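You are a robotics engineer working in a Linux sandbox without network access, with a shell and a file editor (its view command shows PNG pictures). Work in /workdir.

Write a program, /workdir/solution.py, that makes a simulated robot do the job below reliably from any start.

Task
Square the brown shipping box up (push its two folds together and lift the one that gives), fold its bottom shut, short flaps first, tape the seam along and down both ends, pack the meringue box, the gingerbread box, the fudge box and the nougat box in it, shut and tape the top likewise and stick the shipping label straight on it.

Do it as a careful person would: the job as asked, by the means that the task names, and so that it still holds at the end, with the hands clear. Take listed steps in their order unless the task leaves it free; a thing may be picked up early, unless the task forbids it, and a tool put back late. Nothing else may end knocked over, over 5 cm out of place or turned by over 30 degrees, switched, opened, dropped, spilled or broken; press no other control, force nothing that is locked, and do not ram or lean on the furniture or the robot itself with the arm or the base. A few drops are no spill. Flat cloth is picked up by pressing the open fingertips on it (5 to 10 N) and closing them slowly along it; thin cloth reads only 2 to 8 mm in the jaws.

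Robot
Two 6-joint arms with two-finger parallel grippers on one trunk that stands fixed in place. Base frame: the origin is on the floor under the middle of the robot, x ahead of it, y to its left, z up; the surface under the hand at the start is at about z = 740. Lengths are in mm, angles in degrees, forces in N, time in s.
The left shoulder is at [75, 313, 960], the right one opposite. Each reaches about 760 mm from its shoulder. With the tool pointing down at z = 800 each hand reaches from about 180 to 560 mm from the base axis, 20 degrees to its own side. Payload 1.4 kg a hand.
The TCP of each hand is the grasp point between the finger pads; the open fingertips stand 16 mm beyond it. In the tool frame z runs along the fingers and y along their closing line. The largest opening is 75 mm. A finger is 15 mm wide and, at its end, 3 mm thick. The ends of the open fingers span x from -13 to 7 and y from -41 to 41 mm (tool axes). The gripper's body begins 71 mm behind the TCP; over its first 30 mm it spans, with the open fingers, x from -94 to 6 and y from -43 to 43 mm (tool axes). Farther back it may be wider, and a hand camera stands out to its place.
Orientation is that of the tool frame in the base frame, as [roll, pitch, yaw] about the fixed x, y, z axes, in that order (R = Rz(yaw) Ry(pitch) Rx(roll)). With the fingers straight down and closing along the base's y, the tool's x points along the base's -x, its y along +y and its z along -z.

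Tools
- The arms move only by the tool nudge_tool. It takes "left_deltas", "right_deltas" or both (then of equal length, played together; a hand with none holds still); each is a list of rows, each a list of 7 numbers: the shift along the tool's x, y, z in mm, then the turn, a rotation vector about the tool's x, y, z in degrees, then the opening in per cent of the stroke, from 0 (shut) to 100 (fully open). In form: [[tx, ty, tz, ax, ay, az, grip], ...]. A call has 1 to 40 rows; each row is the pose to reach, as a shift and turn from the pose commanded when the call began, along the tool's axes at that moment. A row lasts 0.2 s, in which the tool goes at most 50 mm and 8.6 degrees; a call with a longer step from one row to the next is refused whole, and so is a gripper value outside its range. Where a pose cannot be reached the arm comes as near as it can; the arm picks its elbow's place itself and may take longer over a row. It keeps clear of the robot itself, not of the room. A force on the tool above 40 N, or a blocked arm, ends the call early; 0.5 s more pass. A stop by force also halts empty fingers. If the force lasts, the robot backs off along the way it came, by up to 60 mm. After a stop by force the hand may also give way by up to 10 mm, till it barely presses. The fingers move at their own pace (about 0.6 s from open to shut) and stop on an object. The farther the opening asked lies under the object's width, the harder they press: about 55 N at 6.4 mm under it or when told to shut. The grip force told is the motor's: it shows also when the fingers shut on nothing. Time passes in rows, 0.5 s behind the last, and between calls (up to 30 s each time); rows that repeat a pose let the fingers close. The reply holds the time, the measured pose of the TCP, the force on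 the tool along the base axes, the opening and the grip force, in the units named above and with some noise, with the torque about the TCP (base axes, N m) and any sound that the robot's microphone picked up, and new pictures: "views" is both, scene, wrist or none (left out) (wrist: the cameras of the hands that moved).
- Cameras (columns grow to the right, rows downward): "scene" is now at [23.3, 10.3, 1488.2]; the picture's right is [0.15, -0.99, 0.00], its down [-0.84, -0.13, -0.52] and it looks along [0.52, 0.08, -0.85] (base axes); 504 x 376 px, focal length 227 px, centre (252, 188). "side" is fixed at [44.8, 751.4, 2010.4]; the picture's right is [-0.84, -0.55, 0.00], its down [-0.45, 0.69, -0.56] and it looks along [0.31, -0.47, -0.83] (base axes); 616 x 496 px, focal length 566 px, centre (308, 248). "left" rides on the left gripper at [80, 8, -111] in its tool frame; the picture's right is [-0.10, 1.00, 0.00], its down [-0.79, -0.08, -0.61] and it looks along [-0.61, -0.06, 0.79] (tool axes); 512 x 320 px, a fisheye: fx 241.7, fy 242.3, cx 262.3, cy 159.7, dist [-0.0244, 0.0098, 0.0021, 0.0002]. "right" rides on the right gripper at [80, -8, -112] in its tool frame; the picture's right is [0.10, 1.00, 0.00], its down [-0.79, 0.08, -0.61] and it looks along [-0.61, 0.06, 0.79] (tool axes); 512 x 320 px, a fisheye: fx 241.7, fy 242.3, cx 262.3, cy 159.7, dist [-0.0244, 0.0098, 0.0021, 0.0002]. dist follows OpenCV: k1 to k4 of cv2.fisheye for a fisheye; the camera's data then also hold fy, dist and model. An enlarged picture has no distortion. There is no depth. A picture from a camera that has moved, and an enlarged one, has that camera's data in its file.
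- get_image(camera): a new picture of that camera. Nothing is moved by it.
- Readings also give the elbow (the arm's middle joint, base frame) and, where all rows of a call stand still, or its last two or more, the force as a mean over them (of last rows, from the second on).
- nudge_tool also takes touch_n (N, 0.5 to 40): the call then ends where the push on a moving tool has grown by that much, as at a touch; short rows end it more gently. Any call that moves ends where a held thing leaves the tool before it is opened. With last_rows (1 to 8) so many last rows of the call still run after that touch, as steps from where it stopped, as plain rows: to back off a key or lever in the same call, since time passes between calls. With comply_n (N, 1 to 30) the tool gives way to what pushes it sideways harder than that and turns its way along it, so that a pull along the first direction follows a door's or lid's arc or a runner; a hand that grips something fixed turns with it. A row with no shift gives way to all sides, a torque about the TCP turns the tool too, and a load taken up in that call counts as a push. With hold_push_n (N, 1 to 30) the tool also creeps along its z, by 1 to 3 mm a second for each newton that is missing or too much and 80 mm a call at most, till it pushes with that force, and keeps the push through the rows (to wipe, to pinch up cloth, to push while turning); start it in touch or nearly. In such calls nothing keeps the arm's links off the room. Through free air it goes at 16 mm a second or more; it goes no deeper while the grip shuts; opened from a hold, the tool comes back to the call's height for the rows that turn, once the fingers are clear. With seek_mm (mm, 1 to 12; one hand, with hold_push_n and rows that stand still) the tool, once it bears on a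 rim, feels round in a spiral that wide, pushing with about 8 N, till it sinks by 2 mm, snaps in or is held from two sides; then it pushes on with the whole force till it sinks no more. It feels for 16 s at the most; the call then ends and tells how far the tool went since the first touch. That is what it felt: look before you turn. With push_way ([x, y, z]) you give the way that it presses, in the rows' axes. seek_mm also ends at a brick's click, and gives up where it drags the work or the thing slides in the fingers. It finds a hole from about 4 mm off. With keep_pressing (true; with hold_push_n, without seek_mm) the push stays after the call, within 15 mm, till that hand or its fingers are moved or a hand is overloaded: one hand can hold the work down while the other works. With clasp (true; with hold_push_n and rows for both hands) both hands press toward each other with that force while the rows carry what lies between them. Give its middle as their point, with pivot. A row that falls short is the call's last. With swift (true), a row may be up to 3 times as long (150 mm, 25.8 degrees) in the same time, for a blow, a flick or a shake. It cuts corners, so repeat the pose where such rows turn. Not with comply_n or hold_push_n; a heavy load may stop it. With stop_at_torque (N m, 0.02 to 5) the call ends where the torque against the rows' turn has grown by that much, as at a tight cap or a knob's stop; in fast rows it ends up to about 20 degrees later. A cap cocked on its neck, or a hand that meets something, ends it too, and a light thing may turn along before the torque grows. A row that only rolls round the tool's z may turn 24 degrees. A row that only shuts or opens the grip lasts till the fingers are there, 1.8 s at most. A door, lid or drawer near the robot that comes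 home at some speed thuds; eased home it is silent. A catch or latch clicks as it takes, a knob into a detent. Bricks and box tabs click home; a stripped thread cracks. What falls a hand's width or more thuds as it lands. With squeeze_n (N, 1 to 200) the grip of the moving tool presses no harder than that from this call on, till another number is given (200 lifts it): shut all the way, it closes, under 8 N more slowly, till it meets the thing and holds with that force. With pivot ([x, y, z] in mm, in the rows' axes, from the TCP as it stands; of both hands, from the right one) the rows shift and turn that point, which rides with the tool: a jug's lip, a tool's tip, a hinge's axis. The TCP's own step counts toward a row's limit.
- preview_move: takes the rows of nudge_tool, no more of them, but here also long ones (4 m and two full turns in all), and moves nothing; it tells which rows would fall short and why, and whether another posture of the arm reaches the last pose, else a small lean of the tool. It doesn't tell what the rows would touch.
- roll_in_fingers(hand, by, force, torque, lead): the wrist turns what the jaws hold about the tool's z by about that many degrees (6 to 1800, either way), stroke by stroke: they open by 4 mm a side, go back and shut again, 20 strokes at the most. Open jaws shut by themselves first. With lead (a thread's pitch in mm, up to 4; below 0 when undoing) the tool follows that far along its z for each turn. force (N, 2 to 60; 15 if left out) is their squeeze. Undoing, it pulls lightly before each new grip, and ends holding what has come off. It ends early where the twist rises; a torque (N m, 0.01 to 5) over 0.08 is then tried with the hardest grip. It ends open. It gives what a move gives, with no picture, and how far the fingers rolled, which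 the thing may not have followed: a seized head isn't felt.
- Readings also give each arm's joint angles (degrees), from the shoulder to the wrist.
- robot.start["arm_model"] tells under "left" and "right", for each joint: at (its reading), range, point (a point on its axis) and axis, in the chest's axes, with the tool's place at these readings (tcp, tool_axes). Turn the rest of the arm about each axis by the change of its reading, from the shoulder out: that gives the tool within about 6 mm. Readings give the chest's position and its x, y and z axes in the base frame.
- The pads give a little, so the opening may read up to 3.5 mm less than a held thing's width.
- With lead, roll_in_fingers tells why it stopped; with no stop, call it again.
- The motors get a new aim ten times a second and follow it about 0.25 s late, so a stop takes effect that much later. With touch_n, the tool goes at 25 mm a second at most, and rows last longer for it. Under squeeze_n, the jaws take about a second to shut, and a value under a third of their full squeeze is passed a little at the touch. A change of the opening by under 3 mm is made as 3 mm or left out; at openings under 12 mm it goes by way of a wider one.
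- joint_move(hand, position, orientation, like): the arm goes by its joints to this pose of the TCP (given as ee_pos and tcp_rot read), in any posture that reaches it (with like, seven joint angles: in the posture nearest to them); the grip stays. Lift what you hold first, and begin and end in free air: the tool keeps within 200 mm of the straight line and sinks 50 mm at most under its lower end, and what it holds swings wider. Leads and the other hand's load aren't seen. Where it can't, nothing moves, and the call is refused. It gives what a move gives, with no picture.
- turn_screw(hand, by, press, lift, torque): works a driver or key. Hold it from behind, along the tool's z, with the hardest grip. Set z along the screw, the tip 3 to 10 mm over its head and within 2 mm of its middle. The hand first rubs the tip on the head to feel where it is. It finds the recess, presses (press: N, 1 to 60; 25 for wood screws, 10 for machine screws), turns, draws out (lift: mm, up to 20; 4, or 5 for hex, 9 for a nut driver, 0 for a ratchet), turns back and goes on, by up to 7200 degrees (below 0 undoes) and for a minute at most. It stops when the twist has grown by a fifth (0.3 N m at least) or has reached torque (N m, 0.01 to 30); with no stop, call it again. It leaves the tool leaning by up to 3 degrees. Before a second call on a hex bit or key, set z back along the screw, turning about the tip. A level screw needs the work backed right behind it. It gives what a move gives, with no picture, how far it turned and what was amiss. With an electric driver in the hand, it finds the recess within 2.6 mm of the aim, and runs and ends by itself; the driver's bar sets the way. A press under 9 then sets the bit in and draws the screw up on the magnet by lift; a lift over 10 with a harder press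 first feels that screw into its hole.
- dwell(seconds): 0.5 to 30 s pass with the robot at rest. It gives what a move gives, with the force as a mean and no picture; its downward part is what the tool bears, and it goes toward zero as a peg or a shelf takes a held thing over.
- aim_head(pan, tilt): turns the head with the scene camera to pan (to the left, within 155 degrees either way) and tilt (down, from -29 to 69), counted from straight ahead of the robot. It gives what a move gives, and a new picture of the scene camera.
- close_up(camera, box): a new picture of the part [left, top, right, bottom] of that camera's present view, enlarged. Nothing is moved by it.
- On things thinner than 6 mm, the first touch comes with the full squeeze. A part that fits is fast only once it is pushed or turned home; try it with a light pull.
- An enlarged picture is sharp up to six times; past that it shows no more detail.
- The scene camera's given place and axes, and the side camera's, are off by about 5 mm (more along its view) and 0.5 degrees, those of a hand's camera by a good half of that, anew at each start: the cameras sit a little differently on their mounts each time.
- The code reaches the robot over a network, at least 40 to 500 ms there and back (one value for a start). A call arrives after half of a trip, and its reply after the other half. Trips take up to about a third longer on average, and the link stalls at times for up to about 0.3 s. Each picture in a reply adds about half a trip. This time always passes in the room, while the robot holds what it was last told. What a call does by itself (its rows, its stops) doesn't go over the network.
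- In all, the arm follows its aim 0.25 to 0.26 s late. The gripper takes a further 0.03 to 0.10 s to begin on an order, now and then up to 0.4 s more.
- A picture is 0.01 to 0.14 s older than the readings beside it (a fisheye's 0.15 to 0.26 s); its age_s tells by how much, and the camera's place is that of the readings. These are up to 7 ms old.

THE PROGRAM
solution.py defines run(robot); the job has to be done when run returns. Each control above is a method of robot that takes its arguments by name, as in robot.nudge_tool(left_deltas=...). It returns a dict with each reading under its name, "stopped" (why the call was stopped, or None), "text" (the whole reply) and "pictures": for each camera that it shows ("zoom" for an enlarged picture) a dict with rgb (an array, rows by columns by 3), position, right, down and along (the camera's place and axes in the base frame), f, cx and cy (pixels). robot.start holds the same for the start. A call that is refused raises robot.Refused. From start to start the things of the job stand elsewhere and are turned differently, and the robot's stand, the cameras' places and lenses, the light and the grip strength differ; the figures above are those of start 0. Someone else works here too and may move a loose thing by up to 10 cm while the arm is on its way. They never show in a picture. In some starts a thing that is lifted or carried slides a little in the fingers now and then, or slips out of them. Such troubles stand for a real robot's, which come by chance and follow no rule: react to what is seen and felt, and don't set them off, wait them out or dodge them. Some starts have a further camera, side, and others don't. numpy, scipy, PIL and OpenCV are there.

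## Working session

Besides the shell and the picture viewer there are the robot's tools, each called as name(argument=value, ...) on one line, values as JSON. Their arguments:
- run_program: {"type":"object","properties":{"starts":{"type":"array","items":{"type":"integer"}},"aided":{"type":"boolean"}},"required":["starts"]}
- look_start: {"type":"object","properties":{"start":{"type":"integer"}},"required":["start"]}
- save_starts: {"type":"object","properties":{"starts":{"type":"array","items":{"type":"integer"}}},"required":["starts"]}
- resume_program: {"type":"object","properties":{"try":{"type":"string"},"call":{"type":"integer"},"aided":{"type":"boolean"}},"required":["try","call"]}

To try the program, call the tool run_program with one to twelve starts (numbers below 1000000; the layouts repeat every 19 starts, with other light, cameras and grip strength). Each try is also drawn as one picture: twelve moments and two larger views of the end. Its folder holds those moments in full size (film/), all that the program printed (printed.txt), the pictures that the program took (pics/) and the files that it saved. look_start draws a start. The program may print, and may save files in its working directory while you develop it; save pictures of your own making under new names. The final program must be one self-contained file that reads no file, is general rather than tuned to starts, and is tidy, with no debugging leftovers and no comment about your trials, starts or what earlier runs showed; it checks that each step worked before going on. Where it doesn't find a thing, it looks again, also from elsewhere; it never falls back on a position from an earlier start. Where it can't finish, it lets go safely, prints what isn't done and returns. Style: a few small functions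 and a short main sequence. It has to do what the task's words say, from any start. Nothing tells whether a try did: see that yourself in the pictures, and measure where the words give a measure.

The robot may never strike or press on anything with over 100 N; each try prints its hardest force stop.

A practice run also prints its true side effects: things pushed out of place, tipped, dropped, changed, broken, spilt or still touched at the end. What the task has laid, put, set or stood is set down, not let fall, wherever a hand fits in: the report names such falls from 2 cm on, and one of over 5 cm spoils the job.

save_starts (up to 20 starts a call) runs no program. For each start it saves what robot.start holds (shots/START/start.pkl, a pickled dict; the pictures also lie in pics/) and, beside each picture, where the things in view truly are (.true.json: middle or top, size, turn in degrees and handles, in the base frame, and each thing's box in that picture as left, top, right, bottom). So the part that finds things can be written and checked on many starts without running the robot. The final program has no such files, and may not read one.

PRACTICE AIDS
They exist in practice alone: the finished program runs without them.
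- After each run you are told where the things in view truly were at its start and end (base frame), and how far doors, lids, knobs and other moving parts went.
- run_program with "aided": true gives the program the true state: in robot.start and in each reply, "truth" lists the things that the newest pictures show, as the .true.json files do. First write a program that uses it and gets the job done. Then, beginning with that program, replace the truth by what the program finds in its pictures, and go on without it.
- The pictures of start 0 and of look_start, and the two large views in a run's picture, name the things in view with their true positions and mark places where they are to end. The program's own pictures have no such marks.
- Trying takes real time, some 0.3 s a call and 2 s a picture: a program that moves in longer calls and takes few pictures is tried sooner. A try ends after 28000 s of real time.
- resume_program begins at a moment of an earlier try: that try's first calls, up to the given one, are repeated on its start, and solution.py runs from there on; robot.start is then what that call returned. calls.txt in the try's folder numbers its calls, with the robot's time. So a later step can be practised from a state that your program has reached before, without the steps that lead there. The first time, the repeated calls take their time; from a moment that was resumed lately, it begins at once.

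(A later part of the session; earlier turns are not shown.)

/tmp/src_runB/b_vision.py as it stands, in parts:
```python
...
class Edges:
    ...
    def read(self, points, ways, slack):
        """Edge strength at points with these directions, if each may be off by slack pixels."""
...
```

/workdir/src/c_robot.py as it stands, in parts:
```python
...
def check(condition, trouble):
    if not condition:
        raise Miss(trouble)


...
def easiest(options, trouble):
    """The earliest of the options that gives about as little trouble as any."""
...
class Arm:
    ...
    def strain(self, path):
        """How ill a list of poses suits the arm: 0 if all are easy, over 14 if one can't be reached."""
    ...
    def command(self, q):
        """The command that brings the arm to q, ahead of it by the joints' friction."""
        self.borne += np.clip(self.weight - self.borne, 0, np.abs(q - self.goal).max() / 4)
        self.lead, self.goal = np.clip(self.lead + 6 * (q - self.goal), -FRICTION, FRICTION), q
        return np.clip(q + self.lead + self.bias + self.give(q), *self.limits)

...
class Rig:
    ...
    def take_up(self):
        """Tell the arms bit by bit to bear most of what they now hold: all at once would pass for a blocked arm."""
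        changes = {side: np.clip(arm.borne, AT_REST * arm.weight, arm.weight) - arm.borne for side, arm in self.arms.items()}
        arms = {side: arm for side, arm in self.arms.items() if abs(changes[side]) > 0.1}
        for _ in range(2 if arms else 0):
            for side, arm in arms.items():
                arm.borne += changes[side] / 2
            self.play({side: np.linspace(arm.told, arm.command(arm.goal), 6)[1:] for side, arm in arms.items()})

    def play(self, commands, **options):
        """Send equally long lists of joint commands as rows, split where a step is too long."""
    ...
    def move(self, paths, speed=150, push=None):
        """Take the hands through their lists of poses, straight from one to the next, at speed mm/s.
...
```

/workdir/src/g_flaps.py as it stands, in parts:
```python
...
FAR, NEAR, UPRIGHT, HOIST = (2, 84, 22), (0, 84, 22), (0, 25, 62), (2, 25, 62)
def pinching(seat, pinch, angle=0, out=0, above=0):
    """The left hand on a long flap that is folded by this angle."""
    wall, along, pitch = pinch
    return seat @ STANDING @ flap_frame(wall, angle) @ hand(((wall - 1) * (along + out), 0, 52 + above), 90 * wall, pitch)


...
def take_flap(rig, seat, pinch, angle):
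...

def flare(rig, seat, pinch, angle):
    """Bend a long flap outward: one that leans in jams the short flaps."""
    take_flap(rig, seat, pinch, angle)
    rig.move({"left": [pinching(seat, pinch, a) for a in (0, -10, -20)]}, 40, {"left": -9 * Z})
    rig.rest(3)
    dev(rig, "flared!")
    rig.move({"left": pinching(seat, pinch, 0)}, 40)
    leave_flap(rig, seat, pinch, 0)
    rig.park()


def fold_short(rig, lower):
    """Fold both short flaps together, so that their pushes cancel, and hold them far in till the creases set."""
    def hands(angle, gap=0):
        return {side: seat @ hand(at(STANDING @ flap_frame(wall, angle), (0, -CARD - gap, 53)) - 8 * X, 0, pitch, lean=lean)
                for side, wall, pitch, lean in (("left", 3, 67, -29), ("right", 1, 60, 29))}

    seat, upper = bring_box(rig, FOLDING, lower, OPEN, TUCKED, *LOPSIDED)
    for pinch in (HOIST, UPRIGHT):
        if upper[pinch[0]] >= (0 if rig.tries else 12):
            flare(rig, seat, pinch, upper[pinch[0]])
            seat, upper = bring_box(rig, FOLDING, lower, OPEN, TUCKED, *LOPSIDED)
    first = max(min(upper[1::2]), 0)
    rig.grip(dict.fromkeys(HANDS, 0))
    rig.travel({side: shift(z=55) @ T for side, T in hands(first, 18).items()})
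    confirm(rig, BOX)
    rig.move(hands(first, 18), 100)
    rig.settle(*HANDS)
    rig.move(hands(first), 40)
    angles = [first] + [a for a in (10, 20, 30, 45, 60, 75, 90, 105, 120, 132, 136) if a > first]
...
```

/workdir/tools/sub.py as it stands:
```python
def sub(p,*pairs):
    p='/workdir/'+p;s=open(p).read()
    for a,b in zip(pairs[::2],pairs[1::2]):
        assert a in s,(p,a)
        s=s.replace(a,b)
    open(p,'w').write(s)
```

```bash
cd /workdir && cat src/f_clasp.py src/h_gun.py src/j_pack.py src/d_a_things.py; for s in 191 193 196 197 198 199 200 201 202 203 205 207; do echo $s; grep -h "^lag" runs/116_start$s/log.txt | awk '{gsub(/[\[\],]/,""); if($2<=90){m=($3>$4?$3:$4); printf "%s ", m}} END{print ""}'; grep -A1 -h "fold_short" runs/116_start$s/log.txt | head -0; grep -h "flared" runs/116_start$s/log.txt | cut -c1-200; done
```

```text
# ---------------------------------------------------------------- turning the box over

def clasping(seat, right, along, height, gap=0):
    """The hands with their tips on the long walls, so far along the seam from the middle and so high over the table.

    The pads only grip with the fingers nearly square to the wall; right is the right hand's heading and pitch.
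    """
    T, slants = shift(z=TABLE + height - seat[2, 3]) @ seat @ turn(Z, -90) @ shift(along), {"left": (22, 63), "right": right}
    return {side: T @ turn(X, -90 * way) @ hand((0, 0, SHORT + CARD + 1 + gap), *slants[side], lean=7 * way)
            for side, way in WAYS.items()}


def carry(rig, seat, *hold):
    """Take the box along between the tips, which are kept in line."""
    rig.reach(clasping(seat, *hold), {side: -7.5 * way * seat[:3, 0] for side, way in WAYS.items()}, most=4, within=5)
    dev(rig, "carry %d" % hold[2])


def clasp(rig, *hold):
    rig.move(clasping(*hold, 14), 100)
    rig.move(clasping(*hold, 7), 60)
    rig.settle(*HANDS)
    carry(rig, *hold)


def unclasp(rig, seat, right, along, height):
    rig.move(clasping(seat, right, along, height - 10), 30)
    dev(rig, "down!")
    rig.ease(clasping(seat, right, along, height - 2))
    rig.move(clasping(seat, right, along, height, 14), 80)


def fetch(rig, seat, spot, right, along):
    """Clasp the box above its weight and carry it to a spot; returns its seat there."""
    spot = shift(z=seat[2, 3] - spot[2, 3]) @ spot
    clasp(rig, seat, right, along, 162)
    for part in (0, 0.5, 1):
        carry(rig, between(seat, spot, part), right, along, 168)
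    unclasp(rig, spot, right, along, 162)
    rig.remember(BOX, spot, rig.shapes[BOX])
    return confirm(rig, BOX)


def tumble(rig, seat, right, along, height, reach):
    """Clasp the box behind its weight and lift it, so that it swings a quarter turn over its edge so far ahead."""
    top = np.hypot(reach, height) + 8
    clasp(rig, seat, right, along, height)
    for ahead, z in ((0, height + 20), (0, top - 18), (0, top), (25, top - 14), (42, reach + 10)):
        carry(rig, seat, right, along + ahead, z)
    unclasp(rig, seat, right, along + 45, reach)
    rig.move(clasping(seat, right, along + 45, 160, 35), 100)


def turning_place(rig):
    """Where the box is best turned over, and how the right hand holds it there."""
    def trouble(place):
        holds = [clasping(*place, *hold) for hold in ((-50, 106, 0), (-50, 106, 14), (-48, 206, 0), (0, 104, 0), (0, 110, 14))]
        return sum(rig.trouble(side, [hold[side] for hold in holds], rig.around(BOX), 0) for side in HANDS)

    ways = ((410, 80, (30, 112)), (400, 90, (-22, 63)), (385, 90, (-22, 63)))
    return easiest([(shift(x, y, TABLE + BRIM) @ turn(Z, yaw), right)
                    for y in (-5, 15, -35, 35) for x, yaw, right in ways], trouble)


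def how_turned(rig):
    """By how many quarter turns the box with the taped bottom has been turned over; also returns its seat."""
    shapes = standing(SHUT, OPEN), box_shape(aim((0, 0, 0), -Y, Z), LONG + CARD, SHUT, OPEN)
    turns, seat, _ = search(rig, dict(enumerate(shapes)))
    rig.remember(BOX, seat, shapes[turns])
    return turns or 2 * (tape_gaps(rig, seat) > 12), seat


def turn_over(rig):
    """Carry the box to where the hands have room, and turn it end over end onto its taped bottom."""
    turns, seat = how_turned(rig)
    if turns < 2:
        spot, right = turning_place(rig)
        log("turning", spot[:2, 3], right)
        rig.grip(dict.fromkeys(HANDS, 0))
        rig.travel(clasping(seat, right, 0, 215, 35))
        seat = fetch(rig, confirm(rig, BOX), spot, right, -12 * turns)
        if not turns:
            tumble(rig, seat, right, -48, 112, 48 + LONG + CARD)
            turns, seat = how_turned(rig)
            check(turns == 1, "the box doesn't swing onto its end")
        tumble(rig, seat, right, -56, 108, 56 + LID)
        rig.park()
        check(how_turned(rig)[0] == 2, "the box doesn't swing onto its bottom")
    find_box(rig, SHUT, OPEN)

# ---------------------------------------------------------------- the tape gun

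GUN_BALLS = [(-48, 0, 0, 22), (-10, 0, 0, 22), (30, 0, 0, 22), (*ROLL, 60), (185, -10, 0, 36), (*ROLLER, 28)]
WIELD = hand((45, 0, -10), 0, 88, 180)                # the right hand's grasp for taping
VISE = turn(X, 180) @ hand((0, 0, -10), 0, 90, 180)   # the left hand's, from the other side
SWAP = aim((330, 0, 1130), -Y, X)                     # where the grasp is changed


def bear_gun(rig, side, grasp):
    check(17 < rig.opening(side) < 26, "the gun isn't in the fingers")
    rig.arms[side].hold(GUN, grasp, GUN_BALLS, 5.3, (100, 8, 0), ROLLER)


def see_gun(rig, side):
    """Look how far the gun has slipped along the pads, between which it also rocks; returns its pose."""
    arm, shape = rig.arms[side], SHAPES[GUN]
    rig.rest()
    guess = rig.pose(side) @ inv(arm.grasp)
    edges = Edges(rig.look(*middle(guess, shape)))
    gun, fit = locate(edges, shape.lines, guess, (12, 3, 10, 0, 12, 2), shape.solids, rig.blocks())
    if fit < 0.45:
        gun, fit = locate(edges, shape.lines, guess, (25, 4, 14, 0, 45, 3), shape.solids, rig.blocks())
    log("see gun", side, (inv(guess) @ gun)[:3, 3], rotvec(inv(guess) @ gun), round(fit, 2))
    check(fit > 0.3, "the gun can't be made out in the hand")
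    slip = inv(guess) @ gun
    bear_gun(rig, side, inv(frame(slip[:3, 3] * (1, 0, 1)) @ turn(Y, rotvec(slip)[1])) @ arm.grasp)
    return gun


def hand_over(rig, giver, grasp):
    """Let the other hand take the gun in the air."""
    taker = OTHER[giver]
    T = see_gun(rig, giver) @ grasp
    rig.grip({taker: 75})
    rig.travel({taker: T @ shift(z=-65)})
    rig.settle(taker)
    rig.move({taker: T}, 50)
    rig.settle(taker)
    rig.grip({taker: 0})
    bear_gun(rig, taker, grasp)
    rig.arms[giver].hold()
    rig.take_up()
    rig.grip({giver: 60})
    rig.move({giver: rig.goal(giver) @ shift(z=-65)}, 80)


def lift_gun(rig):
    """Pick the gun up in a grasp in which the right hand reaches its place on the table."""
    gun = find(rig, GUN)
    grasp = rig.lifting = easiest([hand((38, 0, -10), 0, pitch) for pitch in (72, 80, 62, 54)], lambda grasp: rig.trouble(
        "right", [shift(z=z) @ gun @ grasp for z in (0, 110)], rig.around(GUN), 46))
    rig.grip({"right": 46})
    rig.travel({"right": shift(z=110) @ gun @ grasp})
    T = rig.remember(GUN, confirm(rig, GUN, "right"), SHAPES[GUN]) @ grasp
    rig.move({"right": shift(z=45) @ T})
    rig.settle("right")
    rig.move({"right": T}, 50)
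    rig.settle("right")
    rig.grip({"right": 0})
    bear_gun(rig, "right", grasp)
    if rig.gun_home is None:
        rig.gun_home = rig.places[GUN]
    rig.remember(GUN, rig.gun_home, SHAPES[GUN])
    rig.ease({"right": [shift(z=20) @ T, shift(-15, 0, 120) @ T]})


def hold_gun(rig, grasp):
    """Get the gun into the right hand in this grasp, with the left hand for a vise."""
    left, right = (rig.arms[side] for side in HANDS)
    if GUN not in (left.thing, right.thing):
        lift_gun(rig)
    for _ in range(3):
        if right.thing == GUN:
            rig.travel({"right": SWAP @ right.grasp})
            see_gun(rig, "right")
            far, angle = apart(right.grasp, grasp)
            if far < 14 and angle < 9:
                return rig.park("left")
            hand_over(rig, "right", shift(min(right.grasp[0, 3] - 46, 0)) @ VISE)
        hand_over(rig, "left", grasp)
    raise Miss("the gun doesn't sit right in the hand")


def put_gun(rig):
    """Lay the gun back in its place."""
    home, arm = rig.gun_home, rig.arms["right"]
    hold_gun(rig, rig.lifting)
    T = home @ arm.grasp
    rig.travel({"right": shift(z=110) @ T})
    rig.move({"right": shift(z=22) @ T}, 100)
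    rig.settle("right")
    rig.move({"right": T}, 25)
    arm.hold()
    rig.take_up()
    rig.grip({"right": 46})
    rig.move({"right": shift(z=90) @ T}, 100)
    rig.park()
    far, angle = apart(find(rig, GUN), home)
    check(far < 25 and angle < 15, "the gun doesn't lie in its place")
    rig.gun_home = None

# ---------------------------------------------------------------- packing

# Each hand packs two things side by side in the half of the box that is farther from it.
BERTHS = (("left", 38), ("left", -38), ("right", 38), ("right", -38))
FLOOR = 2 * CARD - LID                                # the height of the box's floor in its seat


def take_sweet(rig, name, side):
    """Pick a sweet box up by its long sides, with the hand slanting along it."""
    (length, width, height), _ = SWEETS[name]

    def grasp(pitch, lean=0, end=0):
        return turn(Z, end) @ hand((length / 2 - 34, 0, max(height - 19, 12 + abs(lean) / 5)), 0, pitch, lean=lean)

    def trouble(option):
        *way, play = option
        poses = [shift(z=z) @ rig.places[name] @ grasp(*way) for z in (0, 30, 60, 90)]
        return 1.6 * rig.trouble(side, poses, rig.around(name), width + play) + abs(way[1]) / 2 + (24 - play) / 3

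    *way, play = easiest([(pitch, lean, end, play) for pitch in (57, 63, 51, 70, 45, 78, 39, 86)
                          for lean in (0, 10, -10, 20, -20) for end in (0, 180) for play in (24, 15)], trouble)
    rig.grip({side: width + play})
    rig.travel({side: shift(z=90) @ rig.places[name] @ grasp(*way)})
    T = confirm(rig, name, side) @ grasp(*way)
    rig.move({side: shift(z=32) @ T}, 100)
    rig.settle(side)
    rig.move({side: T}, 50)
    rig.settle(side)
    rig.grip({side: 0}, squeeze=22)
    rig.rest()
    dev(rig, "grip %.1f" % rig.opening(side))
    check(-6 < rig.opening(side) - width < 6 + abs(way[1]) / 3, f"the fingers missed the {name}")
    rig.arms[side].hold(name, grasp(way[0]), [(x, 0, height / 2, 30) for x in (-28, 0, 28)])
    del rig.rooms[name]
    rig.taken = T
    rig.move({side: shift(z=90) @ T}, 100)


def put_back(rig, name, side):
    """Set a held sweet box down where it was taken, to take it anew."""
    rig.travel({side: shift(z=90) @ rig.taken})
    rig.move({side: shift(z=25) @ rig.taken}, 100)
    rig.settle(side)
    rig.move({side: rig.taken}, 25)
    rig.grip({side: rig.opening(side) + 24})
    rig.arms[side].hold()
    rig.move({side: shift(z=90) @ rig.taken}, 100)
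    rig.park()


def stow(rig, name, seat, side, row):
    """Set a held sweet box down in its berth; the slanting hand only just fits in."""
    (length, width, _), _ = SWEETS[name]
    base, arm = seat @ turn(Z, -90 * WAYS[side]), rig.arms[side]
    pitch = np.clip(-np.degrees(np.arcsin(arm.grasp[2, 2])), 53, 63)
    ends = at(hand((0, 0, 0), 0, pitch) @ inv(arm.grasp), [(-length / 2, 0, 0), (length / 2, 0, 0)])

    def pose(height, back=0, slant=0):
        tip = (68 - 1.1 * (pitch - 57) - back, row, height + 3 - ends[:, 2].min())
        T = base @ hand(tip, 0, pitch, lean=8 * np.sign(row))
        return turn(np.cross(T[:3, 3] - arm.pivots[0], Z) * (1, 1, 0) / 450, slant, T[:3, 3]) @ T

    slant = easiest((0, 5, 10, 15, 20), lambda slant: arm.strain(pose(BRIM + 20, 20, slant)))
    way = [pose(BRIM + 20, 20, slant), pose(BRIM - 45, 4, slant / 3), pose(BRIM - 110), pose(FLOOR + 12)]
    rig.travel({side: way[0]})
    confirm(rig, BOX)
    for T in way:
        rig.move({side: T}, 60)
        rig.settle(side)
        dev(rig, "in")
    rig.move({side: pose(FLOOR - 2 + ends[:, 2].min() + arm.grasp[2, 3])}, 25)
    rig.rest()
    high = rig.pose(side)[2, 3] - pose(FLOOR)[2, 3]
    dev(rig, "down! %.1f" % high)
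    landed = abs(rig.opening(side) - width) < 8 and high < 15
    if landed:
        rig.grip({side: width + 9})
        arm.hold()
    rig.move({side: way[2::-1]}, 80)
    check(landed, f"the {name} didn't get down to the box's floor")


def pack(rig, name):
    for side in HANDS:
        if rig.arms[side].thing == name:
            put_back(rig, name, side)
    seat, _ = bring_box(rig, FOLDING, SHUT, OPEN)
    y = find(rig, name)[1, 3]
    berth = max(rig.berths, key=lambda berth: WAYS[berth[0]] * y)
    take_sweet(rig, name, berth[0])
    stow(rig, name, seat, *berth)
    rig.berths.remove(berth)
    rig.park()

# ---------------------------------------------------------------- finding things

# A shape has edges, blocks that fill it, patches of colour, the height of its frame when it lies about,
# and the turn within which it is sought.
Shape = namedtuple("Shape", "lines solids patches level sweep", defaults=[180])
# Tints as they differ from the table's.
RED, GREEN, YELLOW, BLUE = (0.55, 0.05, -0.55), (-0.26, -0.1, -0.6), (0.17, -0.42, -0.35), (-0.26, 0.32, -0.55)
WHITE, DARK = (-0.13, 0.18, 0.35), (-0.14, 0.19, -0.95)

GRID = np.stack(np.meshgrid(np.arange(130, 850, 2.0), np.arange(-800, 800, 2.0), TABLE), -1)[:, :, 0]

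BOX, GUN, LABEL = "shipping box", "tape gun", "shipping label"
SWEETS = {"meringue box": ((100, 50, 42), RED), "gingerbread box": ((105, 48, 34), GREEN),
          "fudge box": ((75, 45, 30), YELLOW), "nougat box": ((80, 40, 28), BLUE)}
# The gun's frame lies in the middle of its handle: x toward the roller, z up as it lies on the table.
ROLL, ROLLER = np.array([121.0, 24, 0]), np.array([229.0, -34, 0])


def oblong(x, y, z=0):
    return outline(np.array([(x, y, z), (-x, y, z), (-x, -y, z), (x, -y, z)], float))


def ring(middle, radius, count=24):
    return outline(np.array([middle + radius * level(360 * i / count) for i in range(count)]))


def sweet_shape(size, colour):
    """A coloured box with a white label; its frame lies under its middle."""
    x, y, z = np.multiply(size, (0.5, 0.5, 1))
    solid = [block(np.eye(4), (-x, -y, 0), (x, y, z))]
    return Shape(block_edges(solid), solid, [(colour, oblong(x - 2, y - 2, z)), (WHITE, oblong(x - 12, y - 11, z))], 0)


def gun_shape():
    handle = [block(np.eye(4), (-64, -11, -16), (64, 11, 16))]
    drums = [block(frame(middle) @ turn(Z, angle), (-0.9 * radius, -0.37 * radius, -24), (0.9 * radius, 0.37 * radius, 24))
             for middle, radius in ((ROLL, 54), (ROLLER, 12)) for angle in (0, 45, 90, 135)]
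    plate, top = [block(np.eye(4), (150, -36, -29), (225, 0, 20))], ROLL + 24 * Z
    lines = block_edges(handle) + ring(top, 54) + ring(top, 38) + ring(ROLL - 24 * Z, 54) + ring(ROLLER + 25 * Z, 12, 8)
    patches = [(RED, oblong(55, 4, 16)), (RED, ring(top, 28)), (YELLOW, ring(top, 46))]
    return Shape(lines, handle + drums + plate, patches, 29, 360)


def label_shape():
    """The label on its feeder; its frame has x toward its top, away from the end that overhangs toward the robot."""
    rim = [(np.array([-20, y, 0]), np.array([70, y, 0])) for y in (-48, 48)] + [(np.array([66, -40, 0]), np.array([66, 40, 0]))]
    solids = [block(np.eye(4), (-34, -59, -75), (86, 59, -0.5)), block(np.eye(4), (-60, -40, -8), (-34, 40, -0.5))]
    return Shape(oblong(57, 38), solids, [(WHITE, oblong(51, 33)), (DARK, rim)], 75)


SHAPES = {LABEL: label_shape(), GUN: gun_shape(), **{name: sweet_shape(*sweet) for name, sweet in SWEETS.items()}}


def table_tint(picture):
    return np.nanmedian(tints(picture, GRID[100:-100:5, 60:260:5]), (0, 1))


def spot(picture, shape):
    """The three level poses at which a shape's patches best match a picture's colours, with how well (0 to 1)."""
    usual, layers = table_tint(picture), []
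    for colour, lines in shape.patches:
        points = dotted(lines, 4)[0]
        off = (tints(picture, GRID + (shape.level + points[0, 2]) * Z) - usual - colour) / (0.15, 0.15, 0.45)
        layers.append((np.pad(np.nan_to_num(np.exp(-(off ** 2).sum(2) / 2)), 110).astype(np.float32), points))
    rows, columns = GRID.shape[:2]
    turns = [turn(Z, angle) for angle in np.arange(-shape.sweep / 2, shape.sweep / 2, 7.5)]
    scores = np.ones((len(turns), rows, columns), np.float32)
    for T, score in zip(turns, scores):
        for likeness, points in layers:
            cells = np.rint(at(T, points[::2]) / 2).astype(int) + 110
            score *= sum(likeness[v:v + rows, u:u + columns] for u, v, _ in cells) / len(cells)
    found = []
    for _ in range(3):
        i, v, u = np.unravel_index(scores.argmax(), scores.shape)
        found.append((frame(GRID[v, u] + shape.level * Z) @ turns[i], scores[i, v, u] ** (1 / len(layers))))
        scores[:, max(v - 20, 0):v + 20, max(u - 20, 0):u + 20] = 0
    return found


def middle(T, shape):
    """The middle of a shape and a radius that takes it in."""
    ends = at(T, np.reshape(shape.lines, (-1, 3)))
    low, high = ends.min(0), ends.max(0)
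    return (low + high) / 2, np.linalg.norm(high - low) / 2


def survey(rig):
    return [rig.look((450, y, TABLE), 290) for y in (380, -400, 0)]


def pick_out(rig, name, pictures):
    """Note where these pictures show a thing best; False if none shows it."""
    shape, things, sightings = SHAPES[name], rig.around(name), [(0.27, None)]
    for picture in pictures:
        edges, others = Edges(picture), things + rig.blocks() * int(picture["position"][0] < 100)
        for guess, match in spot(picture, shape):
            if match > max(score for score, _ in sightings) and not hidden(picture, at(guess, [20 * Z]), things)[0]:
                T, fit = locate(edges, shape.lines, guess, (8, 8, 0, 0, 0, 8), shape.solids, others)
                sightings.append((match * fit * (fit > 0.6), T))
    score, T = max(sightings, key=lambda sighting: sighting[0])
    if T is not None:
        log("found", name, T[:3, 3], round(heading(T[:3, 0]), 1), round(score, 2))
        rig.remember(name, T, shape)
    return T is not None


def find(rig, name):
    """Look for a thing round its last place and then all over the table, from the head and from the parked hands."""
    point, radius = middle(rig.places.get(name, shift(400, 0, TABLE)), SHAPES[name])
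    check(any(pick_out(rig, name, [rig.look(point, radius + 100, side)]) for side in (None, HANDS[int(point[1] < 0)]))
          or pick_out(rig, name, survey(rig))
          or pick_out(rig, name, [rig.look((450, 440 * way, TABLE), 290, side) for side, way in WAYS.items()]),
          f"the {name} is nowhere to be seen")
    return rig.places[name]


def confirm(rig, name, side=None):
    """With the hands on their way, check from the head or from a hand that a thing is still there; returns how it shows."""
    place, shape = rig.places[name], rig.shapes[name]
    point, radius = middle(place, shape)
    rig.rest()
    edges, others = Edges(rig.look(point, radius + 30, side)), [] if side else rig.blocks()
    (N, near), (T, far) = (locate(edges, shape.lines, place, (mm, mm, 0, 0, 0, mm / 2), shape.solids, others) for mm in (5, 40))
    log("confirm", name, (inv(place) @ N)[:2, 3], round(near, 2), (inv(place) @ T)[:2, 3], round(far, 2))
    check(near > max(0.22 if name == BOX else 0.42, 0.8 * far), f"the {name} isn't where it was")
    return N
191
8 11 13 8 5 7 8 6 10 11 9 4 5 7 
193
8 10 13 10 6 8 11 7 11 11 11 8 10 7 
196
6 9 12 10 4 4 4 
197
7 10 13 8 7 8 9 7 10 12 7 8 9 7 
198
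7 11 13 5 4 6 9 8 9 9 7 6 6 6 
199
6 10 13 11 6 7 8 6 10 12 9 8 11 10 
200
9 12 12 6 5 7 7 8 11 13 8 7 7 5 
#862 flared! | bbf=89 btf=-8 bw=92 lw=88 rbf=90 rw=88 | in [419.0, -7.0, 755.0] 101.0 | tips [511.6  49.5 892.6] [ 254.4 -476.4 1002.2] | F [-10   3  10] [ 3 -1  1]
#883 flared! | fbf=90 ftf=-16 lbf=90 lw=88 rbf=90 rw=88 | in [418.0, -8.0, 752.0] 101.0 | tips [306.2  10.3 889.3] [ 252.9 -476.  1002.1] | F [ 2 -2 11] [ 2 -2  1]
201
6 9 12 7 4 5 8 7 10 13 6 5 6 6 
202
8 11 11 8 5 5 8 6 9 12 9 5 6 7 
203
7 9 13 13 8 7 7 6 10 13 13 9 8 9 
205
6 10 13 9 7 9 9 7 9 12 9 8 8 9 
207
7 10 12 10 6 4 6 6 10 13 8 6 3 4 
```

```bash
cd /workdir && grep -n -A32 "== 14 fold_short" runs/116_start200/log.txt | cut -c1-220; for s in 191 193 197 198 199 201 202 203 205 207; do grep -A4 "== \(5\|14\) fold_short" runs/116_start$s/log.txt | grep -m2 "^flaps" ; done; grep -l "jams\|don't stay in" runs/*/log.txt | tail -20
```

```text
263:== 14 fold_short call 846 t=1779 01:00 cpu 105
264-search (0, 0, 0, 0) [412.3   1.4 792.5] 13.8 0.47 0.86 (0, 0, 0, 0):1.47 (0, 0, 0, 81):1.39 (0, 81, 0, 0):1.32
265-flaps (-3, 0, -3, 0) [412.4   4.7 792.5] 11.7 0.47
266-easiest 0 -5 0.0
267-settle left 3 11 [ 0.1 -0.  -2.2  1.4 -0.4 -0.2] [-0.5 -2.   0.3 -0.1  0.4  0.4]
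268-UNREACH 1  2 [ 23.2  64.6  22.9  83.6  58.8 -51.4]
269-UNREACH 2  4 [ 23.1  69.   14.1  88.4  58.5 -51.5]
270-UNREACH 3  6 [ 23.   69.6  13.2  89.2  58.2 -51.7]
271-#862 flared! | bbf=89 btf=-8 bw=92 lw=88 rbf=90 rw=88 | in [419.0, -7.0, 755.0] 101.0 | tips [511.6  49.5 892.6] [ 254.4 -476.4 1002.2] | F [-10   3  10] [ 3 -1  1]
272-search (0, 0, 0, 0) [413.5   1.6 792.5] 13.2 0.47 0.84 (0, 0, 0, 0):1.47 (0, 0, 0, 81):1.39 (0, 81, 0, 0):1.34
273-flaps (-3, 0, 0, 0) [413.9   5.1 792.5] 11.3 0.48
274-easiest 0 -5 0.0
275-#883 flared! | fbf=90 ftf=-16 lbf=90 lw=88 rbf=90 rw=88 | in [418.0, -8.0, 752.0] 101.0 | tips [306.2  10.3 889.3] [ 252.9 -476.  1002.1] | F [ 2 -2 11] [ 2 -2  1]
276-search (0, 0, 0, 0) [412.7   1.5 792.5] 13.5 0.47 0.83 (0, 0, 0, 0):1.47 (0, 0, 0, 81):1.39 (0, 81, 0, 0):1.36
277-flaps (-3, 0, 0, 0) [413.5   5.  792.5] 11.4 0.49
278-easiest 0 -5 0.0
279-confirm shipping box [-0.2 -2.2] 0.49 [-0.2 -2.3] 0.49
280-lag 10 [3, 8]
281-lag 20 [7, 11]
282-lag 30 [10, 13]
283-lag 45 [5, 8]
284-lag 60 [4, 7]
285-lag 75 [4, 7]
286-lag 90 [5, 5]
287-lag 105 [7, 5]
288-lag 120 [9, 6]
289-lag 132 [8, 5]
290-lag 136 [9, 5]
291-#913 held! | bbf=90 fbf=90 ftf=-3 lbf=90 ltf=127 lw=88 rbf=90 rtf=130 rw=88 | in [418.0, -8.0, 748.0] 101.0 | tips [387.  66. 806.] [416.3 -64.9 803. ] | F [ 0 -4  8] [-2  3  8]
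292-search (0, 81, 0, 81) [412.5   1.9 792.5] 13.3 0.52 0.86 (0, 81, 0, 81):1.52 (0, 81, 0, 0):1.33 (0, 0, 0, 81):1.31
293-flaps (-3, 78, 0, 72) [414.4   3.4 792.5] 10.4 0.55
294-== 15 fold_long call 918 t=1961 01:04 cpu 119
295-search (0, 81, 0, 81) [412.8   1.9 792.5] 13.4 0.53 0.86 (0, 81, 0, 81):1.53 (0, 86, 48, 86):1.21 (44, 88, 52, 88):1.12
flaps (0, 0, 3, 93) [414.5  -3.2 871. ] 16.3 0.46
flaps (0, 0, 0, 0) [413.    8.5 792.5] 16.4 0.47
flaps (0, 0, 3, 87) [415.5  -6.  871. ] 14.2 0.43
flaps (0, 0, 0, 0) [406.6  -2.3 792.5] 16.1 0.44
flaps (0, -3, 0, 81) [409.3  35.8 871. ] 15.6 0.44
flaps (-3, 0, 0, 0) [407.6  37.3 792.5] 16.5 0.49
flaps (0, 0, 6, 90) [414.1 -62.  871. ] 16.2 0.41
flaps (-3, 0, 0, 0) [405.6  -9.8 792.5] 14.1 0.49
flaps (0, 0, 0, 0) [411.5  -7.2 871. ] 11.7 0.47
flaps (0, 0, 0, 0) [413.1 -10.8 792.5] 14.0 0.48
flaps (0, 0, 3, 90) [407.5  -4.7 871. ] 13.4 0.45
flaps (-3, 0, 0, 0) [415.5   1.1 792.5] 14.4 0.46
flaps (0, 0, 3, 87) [416.7 -10.1 871. ] 13.8 0.46
flaps (-3, 0, 0, 0) [414.9  -7.4 792.5] 17.1 0.49
flaps (0, 0, 0, 84) [407.5  -6.  871. ] 14.5 0.43
flaps (0, 0, 0, 0) [415.1  -8.4 792.5] 14.4 0.5
flaps (0, 0, 6, 3) [411.9 -11.  871. ] 16.8 0.46
flaps (-3, 0, 0, 0) [413.8  -8.4 792.5] 12.3 0.44
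flaps (0, 0, 6, 90) [407.9 -24.9 871. ] 14.8 0.43
flaps (0, 0, 0, 0) [406.3 -15.9 792.5] 17.2 0.46
runs/098_start17/log.txt
runs/098_start7/log.txt
runs/098_start8/log.txt
runs/111_start19/log.txt
```

```bash
cd /workdir && grep -n -B14 -A22 "jams\|don't stay in" runs/111_start19/log.txt | cut -c1-200 | head -120; grep -h "jams\|don't stay in" runs/098_start{17,7,8}/log.txt
```

```text
56-easiest 0 -5 0.0
57-confirm shipping box [-0.7 -0.2] 0.52 [-0.6 -0.2] 0.51
58-#191 hangs! | bbf=-2 bw=93 lw=87 rw=87 | in [414.0, -18.0, 937.0] -75.0 | tips [486.6  37.6 999.2] [ 262.3 -466.5  995.4] | F [-12   5  -9] [ 3 -1  2]
59-#197 moved! | bbf=3 bw=94 lw=86 rw=86 | in [411.0, -15.0, 922.0] -74.0 | tips [483.4  38.8 977.4] [ 261.9 -466.2  995.3] | F [ 9 -4  5] [ 3 -2  0]
60-search (0, 0, 0, 0) [419.1 -15.4 871. ] 13.8 0.43 0.85 (0, 0, 0, 0):1.43
61-flaps (0, 0, 3, 3) [418.2 -15.9 871. ] 16.0 0.52
62-== 5 fold_short call 202 t=381 21:49 cpu 35
63-search (0, 0, 0, 81) [419.3 -15.3 871. ] 13.8 0.44 0.85 (0, 0, 0, 81):1.44 (0, 0, 0, 0):1.43 (0, 81, 0, 81):1.35
64-flaps (0, 0, 3, 87) [418.3 -16.3 871. ] 16.4 0.49
65-easiest 0 -5 0.0
66-confirm shipping box [0.1 0.4] 0.49 [-0.   0.5] 0.49
67-#226 held! | bw=91 lbf=105 lw=89 rbf=130 | in [414.0, -26.0, 917.0] -77.0 | tips [399.7  28.6 904.8] [427.1 -78.3 876.7] | F [ 1 -8 16] [-1  4  4]
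68-search (0, 81, 0, 81) [420.1 -17.6 871. ] 12.0 0.47 0.9 (0, 81, 0, 81):1.47 (0, 81, 0, 0):1.42 (0, 0, 0, 81):1.36
69-flaps (0, 78, 3, 66) [420.4 -17.3 871. ] 11.9 0.53
70:MISS fold_short the short flaps don't stay in
71-== None withdraw call 231 t=447 21:51 cpu 45
72-#232 miss! | rbf=79 rw=88 | in [414.0, -27.0, 916.0] -77.0 | tips [268.4 481.5 997.7] [ 270.1 -470.7  995.8] | F [-2 -2  0] [ 6 -3  3]
73-search (0, 81, 0, 81) [418.7 -16.5 871. ] 12.9 0.46 0.9 (0, 81, 0, 81):1.46 (0, 81, 0, 0):1.42 (0, 0, 0, 81):1.37
74-flaps (0, 75, 6, 66) [421.1 -17.1 871. ] 11.8 0.48
75-easiest 0 -5 0.0
76-confirm shipping box [-2.3  1.7] 0.5 [-2.1  1.4] 0.5
77-#252 held! | bw=92 lbf=134 lw=88 rbf=134 | in [413.0, -30.0, 916.0] -76.0 | tips [399.4  43.5 881.2] [426.7 -86.9 872.7] | F [ 2 -4  7] [1 4 7]
78-search (0, 81, 0, 81) [418.5 -21.2 871. ] 12.4 0.45 0.9 (0, 81, 0, 81):1.45 (0, 81, 0, 0):1.40 (0, 0, 0, 81):1.36
79-flaps (0, 84, 3, 90) [418.7 -20.6 871. ] 12.5 0.5
80-== 6 fold_long call 257 t=507 21:52 cpu 54
81-search (0, 81, 0, 81) [417.1 -21.2 871. ] 12.1 0.47 0.9 (0, 81, 0, 81):1.47 (0, 86, 48, 86):1.27 (44, 88, 52, 88):1.16
82-flaps (0, 81, 3, 90) [418.9 -20.2 871. ] 12.2 0.48
83-easiest 0 -5 0.0
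84-confirm shipping box [-1.8 -1. ] 0.51 [-2. -1.] 0.51
85-#284 bent! 74 | bbf=76 bw=92 lbf=93 lw=88 rbf=93 | in [417.0, -29.0, 916.0] -77.0 | tips [431.3  68.1 933.9] [400.5 -22.4 916.1] | F [3 0 6] [-2 -1  3]
86-search (0, 86, 48, 86) [425.1 -20.1 871. ] 12.2 0.44 0.88 (0, 86, 48, 86):1.44 (0, 81, 0, 81):1.07
87-flaps (0, 86, 39, 86) [425.6 -20.3 871. ] 12.2 0.47
88-easiest 0 -5 0.0
89-#305 moved! | bbf=42 bw=92 lbf=84 lw=88 rbf=88 | in [404.0, -14.0, 917.0] -74.0 | tips [319.5  -2.6 972.8] [ 266.8 -467.4  993.2] | F [ 6 -5  5] [0 1 1]
90-search (0, 86, 48, 86) [411.   -3.2 871. ] 15.3 0.42 0.85 (0, 86, 48, 86):1.42 (0, 81, 0, 81):1.11
91-flaps (-3, 86, 45, 86) [411.6  -3.4 871. ] 15.1 0.47
92-easiest 0 -5 0.0
MISS fold_short the short flaps don't stay in
MISS fold_short the short flaps don't stay in
MISS fold_short the short flaps don't stay in
MISS fold_short the short flaps don't stay in
MISS fold_short the short flaps don't stay in
```

```bash
cd /workdir && for s in 17 7 8; do echo "--- $s"; grep -B5 -A0 "don't stay in" runs/098_start$s/log.txt | grep -v "^search\|easiest" | cut -c1-200 | head -24; done; grep -h "^flaps" runs/11[0-6]_start*/log.txt | awk -F'[(), ]+' '$3<45 && $5<95 && $2<40 && $4<30 {print $2,$4}' | sort | uniq -c | sort -k1nr | head -30
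```

```text
--- 17
confirm shipping box [-0.1  1.2] 0.47 [-0.   0.8] 0.47
#170 held! | bw=92 lbf=102 lw=88 rbf=132 rw=88 | in [414.0, -15.0, 916.0] -76.0 | tips [403.1  27.4 902.5] [429.6 -85.2 878.4] | F [ 1 -7 17] [-2  3  6]
flaps (0, 78, 3, 66) [413.8 -20.8 871. ] 12.4 0.46
MISS fold_short the short flaps don't stay in
--- 7
confirm shipping box [ 0.1 -0.6] 0.46 [ 0.1 -0.6] 0.46
#171 held! | bw=92 lbf=104 lw=88 rbf=132 rw=88 | in [418.0, 21.0, 916.0] -74.0 | tips [403.8  71.8 902.2] [433.7 -41.4 878.1] | F [ 2 -7 20] [2 3 5]
flaps (0, 78, 0, 63) [418.1  25.3 871. ] 13.4 0.49
MISS fold_short the short flaps don't stay in
--- 8
confirm shipping box [-0.1 -1.2] 0.47 [-0.1 -1.2] 0.47
#165 held! | bw=92 lbf=137 lw=88 rbf=134 rw=88 | in [414.0, -50.0, 916.0] -76.0 | tips [389.5  18.  874.2] [ 426.4 -119.4  877. ] | F [ 4 -5  3] [-1  2  6]
flaps (-3, 81, 0, -3) [411.6 -48.6 871. ] 15.5 0.5
MISS fold_short the short flaps don't stay in
--
confirm shipping box [0.5 0.3] 0.5 [0.1 0.2] 0.5
#195 held! | bw=92 lbf=131 lw=88 rbf=133 rw=88 | in [415.0, -49.0, 916.0] -76.0 | tips [391.8  14.9 879.6] [ 430.8 -116.7  878.4] | F [ 3 -6  1] [-1  2  6]
flaps (0, 81, 3, -3) [410.5 -48.9 871. ] 15.6 0.49
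MISS fold_short the short flaps don't stay in
--
confirm shipping box [0.8 0.2] 0.51 [0.8 0. ] 0.51
#226 held! | bw=92 lbf=131 lw=88 rbf=132 rw=88 | in [414.0, -49.0, 916.0] -76.0 | tips [391.1  15.  879.6] [ 428.9 -115.9  877.5] | F [ 3 -4  3] [-2  2  4]
flaps (0, 81, 0, -3) [410.  -49.8 871. ] 15.5 0.51
MISS fold_short the short flaps don't stay in
    133 0 0
     98 0 3
     33 -3 0
     10 3 3
      9 0 6
      6 -3 3
      6 3 0
      3 0 -3
      2 -3 -3
      2 -3 9
      1 -3 6
      1 0 9
```

```bash
cd /workdir && cp -r src src_C && cat > /tmp/e1.py <<'EOF'
exec(open('/workdir/tools/sub.py').read())
# 1 flare
sub('src/g_flaps.py','''def flare(rig, seat, pinch, angle):
    """Bend a long flap outward: one that leans in jams the short flaps."""
    take_flap(rig, seat, pinch, angle)
    rig.move({"left": [pinching(seat, pinch, a) for a in (0, -10, -20)]}, 40, {"left": -9 * Z})
''','''def flare(rig, seat, wall, angle):
    """Bend a long flap outward: one that leans in jams the short flaps."""
    pinch = easiest([(wall, 25, pitch) for pitch in (62, 52, 42, 32)], lambda pinch: rig.arms["left"].strain(
        [pinching(seat, pinch, angle, 15, 55), pinching(seat, pinch, -26)]))
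    check(rig.arms["left"].strain(pinching(seat, pinch, -26)) < 14, "a long flap leans in")
    take_flap(rig, seat, pinch, angle)
    rig.move({"left": [pinching(seat, pinch, a) for a in (0, -13, -26)]}, 40, {"left": -9 * Z})
''')
sub('src/g_flaps.py','''    for pinch in (HOIST, UPRIGHT):
        if upper[pinch[0]] >= (0 if rig.tries else 12):
            flare(rig, seat, pinch, upper[pinch[0]])
''','''    for wall in (2, 0):
        if rig.tries % 2 and upper[wall] >= 14 - 2 * rig.tries:
            flare(rig, seat, wall, upper[wall])
''')
# 2 take_up, anchor
sub('src/c_robot.py','''            self.play({side: np.linspace(arm.told, arm.command(arm.goal), 6)[1:] for side, arm in arms.items()})
''','''            with suppress(Miss):
                self.play({side: np.linspace(arm.told, arm.command(arm.goal), 6)[1:] for side, arm in arms.items()})
''')
EOF
head -20 src/a_geom.py; grep -h "take_up\|short by" runs/116_start*/log.txt | cut -c1-330 | head -20; grep -h "^STOP" runs/116_start*/log.txt | cut -c1-150
```

```text
"""Square up, tape, pack, close and label a shipping box with two soft arms."""
from collections import namedtuple

import cv2
import numpy as np
from scipy.optimize import least_squares
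from scipy.spatial.transform import Rotation

TABLE = 740.0
HANDS = ("left", "right")
X, Y, Z = np.eye(3)
CORNERS = np.array([(x, y, z) for x in (-1, 1) for y in (-1, 1) for z in (-1, 1)])


# ---------------------------------------------------------------- geometry

def unit(v):
    return np.asarray(v, float) / np.linalg.norm(v, axis=-1, keepdims=True)


STOP None ["right hand out of reach, approached as far as the arm can: row 1 (row 1: the arm can't take that pose from this posture; short by 0.0 mm and 3.0 degrees)"] [(array([ 25.6,  -4.2, 129.4, -31.4,  28.5, -92.1]), array([-0.1, -0.5,  0.6, -1.7, -1. , -2.1]), [-1.2, -1.1, 1.2])]
STOP None ["right hand out of reach, approached as far as the arm can: row 1 (row 1: the arm can't take that pose from this posture; short by 0.0 mm and 3.0 degrees)"] [(array([ 25.7,  -4. , 129.2, -31.4,  28.4, -92.1]), array([-0.2, -0.4,  1.2, -1.5, -1.3, -2.9]), [0.0, 0.2, 0.3])]
STOP None ["left hand out of reach, approached as far as the arm can: row 2 (row 2: the arm would meet the robot's body; short by 5.0 mm and 0.0 degrees)"] [(array([ 58.4, -10. , 145.1, -21.1, 114.7,  33.5]), array([ 11.3, -23. , -14.1,  43.4,  17.9, -16.1]), [2.3, -4.8, -5.3])]
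STOP None ["left hand out of reach, approached as far as the arm can: row 3 (row 3: the arm would meet the robot's body; short by 6.0 mm and 0.0 degrees)"] [(array([ 59.1,  -9.5, 144.6, -20.7, 115.7,  32.8]), array([ 11.2, -20.3, -14. ,  39.7,  17.6, -15.1]), [3.4, -4.7, -4.8])]
STOP None ["left hand out of reach, approached as far as the arm can: row 1 (row 1: the arm would meet the robot's body; short by 4.0 mm and 1.0 degrees)"] [(array([ 52. ,  13.5, 154.1, -58.6, 103.4,  45.2]), array([ 0.4, -0.6,  0.6,  1.1, -0.9,  0.6]), [1.6, 0.0, -1.8])]
STOP None ["left hand out of reach, approached as far as the arm can: row 1 (row 1: the arm would meet the robot's body; short by 3.0 mm and 1.0 degrees)"] [(array([ 53.4,  12.2, 152.9, -55.2, 105.5,  43.1]), array([ 0.5, -1.1,  0.8,  1.3, -0.6,  0.7]), [2.0, -1.0, -4.0])]
STOP None ["left hand out of reach, approached as far as the arm can: row 1 (row 1: the arm can't take that pose from this posture; short by 0.0 mm and 3.0 degrees)"] [(array([ 31.8, -19.3, 139.7, -28.5,  32.2, -86.5]), array([ 0.1,  0.2, -0.1, -1.3, -0.9, -2.6]), [-0.1, 0.3, 0.4])]
STOP None ["right hand out of reach, approached as far as the arm can: row 1 (row 1: the arm can't take that pose from this posture; short by 0.0 mm and 4.0 degrees)"] [(array([ 24.9,  -2.1, 127.9, -29.7,  27.2, -91.4]), array([ 0. , -0.6,  0.8, -2.1, -1. , -2.4]), [-0.3, -0.4, 0.8])]
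STOP None ["right hand out of reach, approached as far as the arm can: row 1 (row 1: the arm can't take that pose from this posture; short by 0.0 mm and 5.0 degrees)"] [(array([ 23.8,  -7.1, 131.3, -33. ,  25.2, -88.4]), array([ 0.3, -0.5,  0.6, -1.5, -0.9, -4.3]), [-0.2, -0.3, -0.8])]
STOP None ["right hand out of reach, approached as far as the arm can: row 1 (row 1: the arm can't take that pose from this posture; short by 0.0 mm and 5.0 degrees)"] [(array([ 24.9,  -8.5, 132.5, -34. ,  26.5, -87.4]), array([ 0.3, -0.9,  1.2, -1.8, -0.8, -3.7]), [0.2, 1.1, 0.4])]
STOP None ["right hand out of reach, approached as far as the arm can: row 1 (row 1: the arm can't take that pose from this posture; short by 0.0 mm and 4.0 degrees)"] [(array([ 24.9,  -8.5, 132.5, -34. ,  26.6, -87.4]), array([-0. , -1. ,  0.6, -0.9, -1.2, -3.3]), [-0.2, -0.1, -0.3])]
STOP None ['right hand out of reach, approached as far as the arm can: row 29 (row 29: joint 4 at its end (1 is at the shoulder); short by 25.0 mm and 5.0 degrees)'] [(array([ 26.8,  68.3,  16. ,  87. ,  55.4, -72.7]), array([ 2.4,  1.6,  0.4, -0.3, -1.7, -3.6]), [-4.0, -2.7, 0.3])]
STOP None ["right hand out of reach, approached as far as the arm can: row 1 (row 1: the arm can't take that pose from this posture; short by 0.0 mm and 4.0 degrees)"] [(array([ 26.4,  -7.3, 131.7, -31.4,  30.7, -91.3]), array([ 0.2, -0.2,  0.7, -1.1, -1.1, -3.9]), [0.2, 0.3, -1.1])]
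STOP None ["right hand out of reach, approached as far as the arm can: row 1 (row 1: the arm can't take that pose from this posture; short by 0.0 mm a
STOP None ["right hand out of reach, approached as far as the arm can: row 1 (row 1: the arm can't take that pose from this posture; short by 0.0 mm a
STOP None ["left hand out of reach, approached as far as the arm can: row 2 (row 2: the arm would meet the robot's body; short by 5.0 mm and 0.0 degre
STOP None ["left hand out of reach, approached as far as the arm can: row 3 (row 3: the arm would meet the robot's body; short by 6.0 mm and 0.0 degre
STOP None ["left hand out of reach, approached as far as the arm can: row 1 (row 1: the arm would meet the robot's body; short by 4.0 mm and 1.0 degre
STOP None ["left hand out of reach, approached as far as the arm can: row 1 (row 1: the arm would meet the robot's body; short by 3.0 mm and 1.0 degre
STOP None ["left hand out of reach, approached as far as the arm can: row 1 (row 1: the arm can't take that pose from this posture; short by 0.0 mm an
STOP stopped in row 10 (right hand): the held thing left the tool; the commanded pose is now the measured one [] [(array([-17. ,  15.5, 105.6,  41.4, 
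STOP stopped in row 5 (left hand): the arm was blocked; the commanded pose is now the measured one [] [(array([ 32.5, -19.8, 140.5, -35. ,  33.1, -84.
STOP stopped in row 5 (left hand): the held thing left the tool; the commanded pose is now the measured one [] [(array([ 46. ,  36.5,  58.1,  54.8,  6
STOP stopped in row 37 (left hand): the force on the tool passed its limit at 40 N (the readings are from after the stop); the commanded pose is now t
STOP stopped in row 4 (left hand): the force on the tool passed its limit at 40 N (the readings are from after the stop); the commanded pose is now th
STOP stopped in row 3 (left hand): the force on the tool passed its limit at 40 N (the readings are from after the stop); the commanded pose is now th
STOP stopped in row 5 (left hand): the force on the tool passed its limit at 40 N (the readings are from after the stop); the commanded pose is now th
STOP stopped in row 7 (left hand): the force on the tool passed its limit at 40 N (the readings are from after the stop); the commanded pose is now th
STOP stopped in row 5 (left hand): the force on the tool passed its limit at 40 N (the readings are from after the stop); the commanded pose is now th
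STOP stopped in row 6 (left hand): the force on the tool passed its limit at 40 N (the readings are from after the stop); the commanded pose is now th
STOP stopped in row 5 (left hand): the force on the tool passed its limit at 40 N (the readings are from after the stop); the commanded pose is now th
STOP stopped in row 14 (right hand): the arm was blocked; the commanded pose is now the measured one [] [(array([-35.,   0.,  85.,  10.,  60.,   0.]),
STOP None ["right hand out of reach, approached as far as the arm can: row 1 (row 1: the arm can't take that pose from this posture; short by 0.0 mm a
STOP None ["right hand out of reach, approached as far as the arm can: row 1 (row 1: the arm can't take that pose from this posture; short by 0.0 mm a
STOP None ["right hand out of reach, approached as far as the arm can: row 1 (row 1: the arm can't take that pose from this posture; short by 0.0 mm a
STOP None ["right hand out of reach, approached as far as the arm can: row 1 (row 1: the arm can't take that pose from this posture; short by 0.0 mm a
STOP stopped in row 5 (left hand): the held thing left the tool; the commanded pose is now the measured one [] [(array([ 12.1,   9. , 119.5,  40.7,  7
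STOP None ['right hand out of reach, approached as far as the arm can: row 29 (row 29: joint 4 at its end (1 is at the shoulder); short by 25.0 mm and
STOP None ["right hand out of reach, approached as far as the arm can: row 1 (row 1: the arm can't take that pose from this posture; short by 0.0 mm a
```

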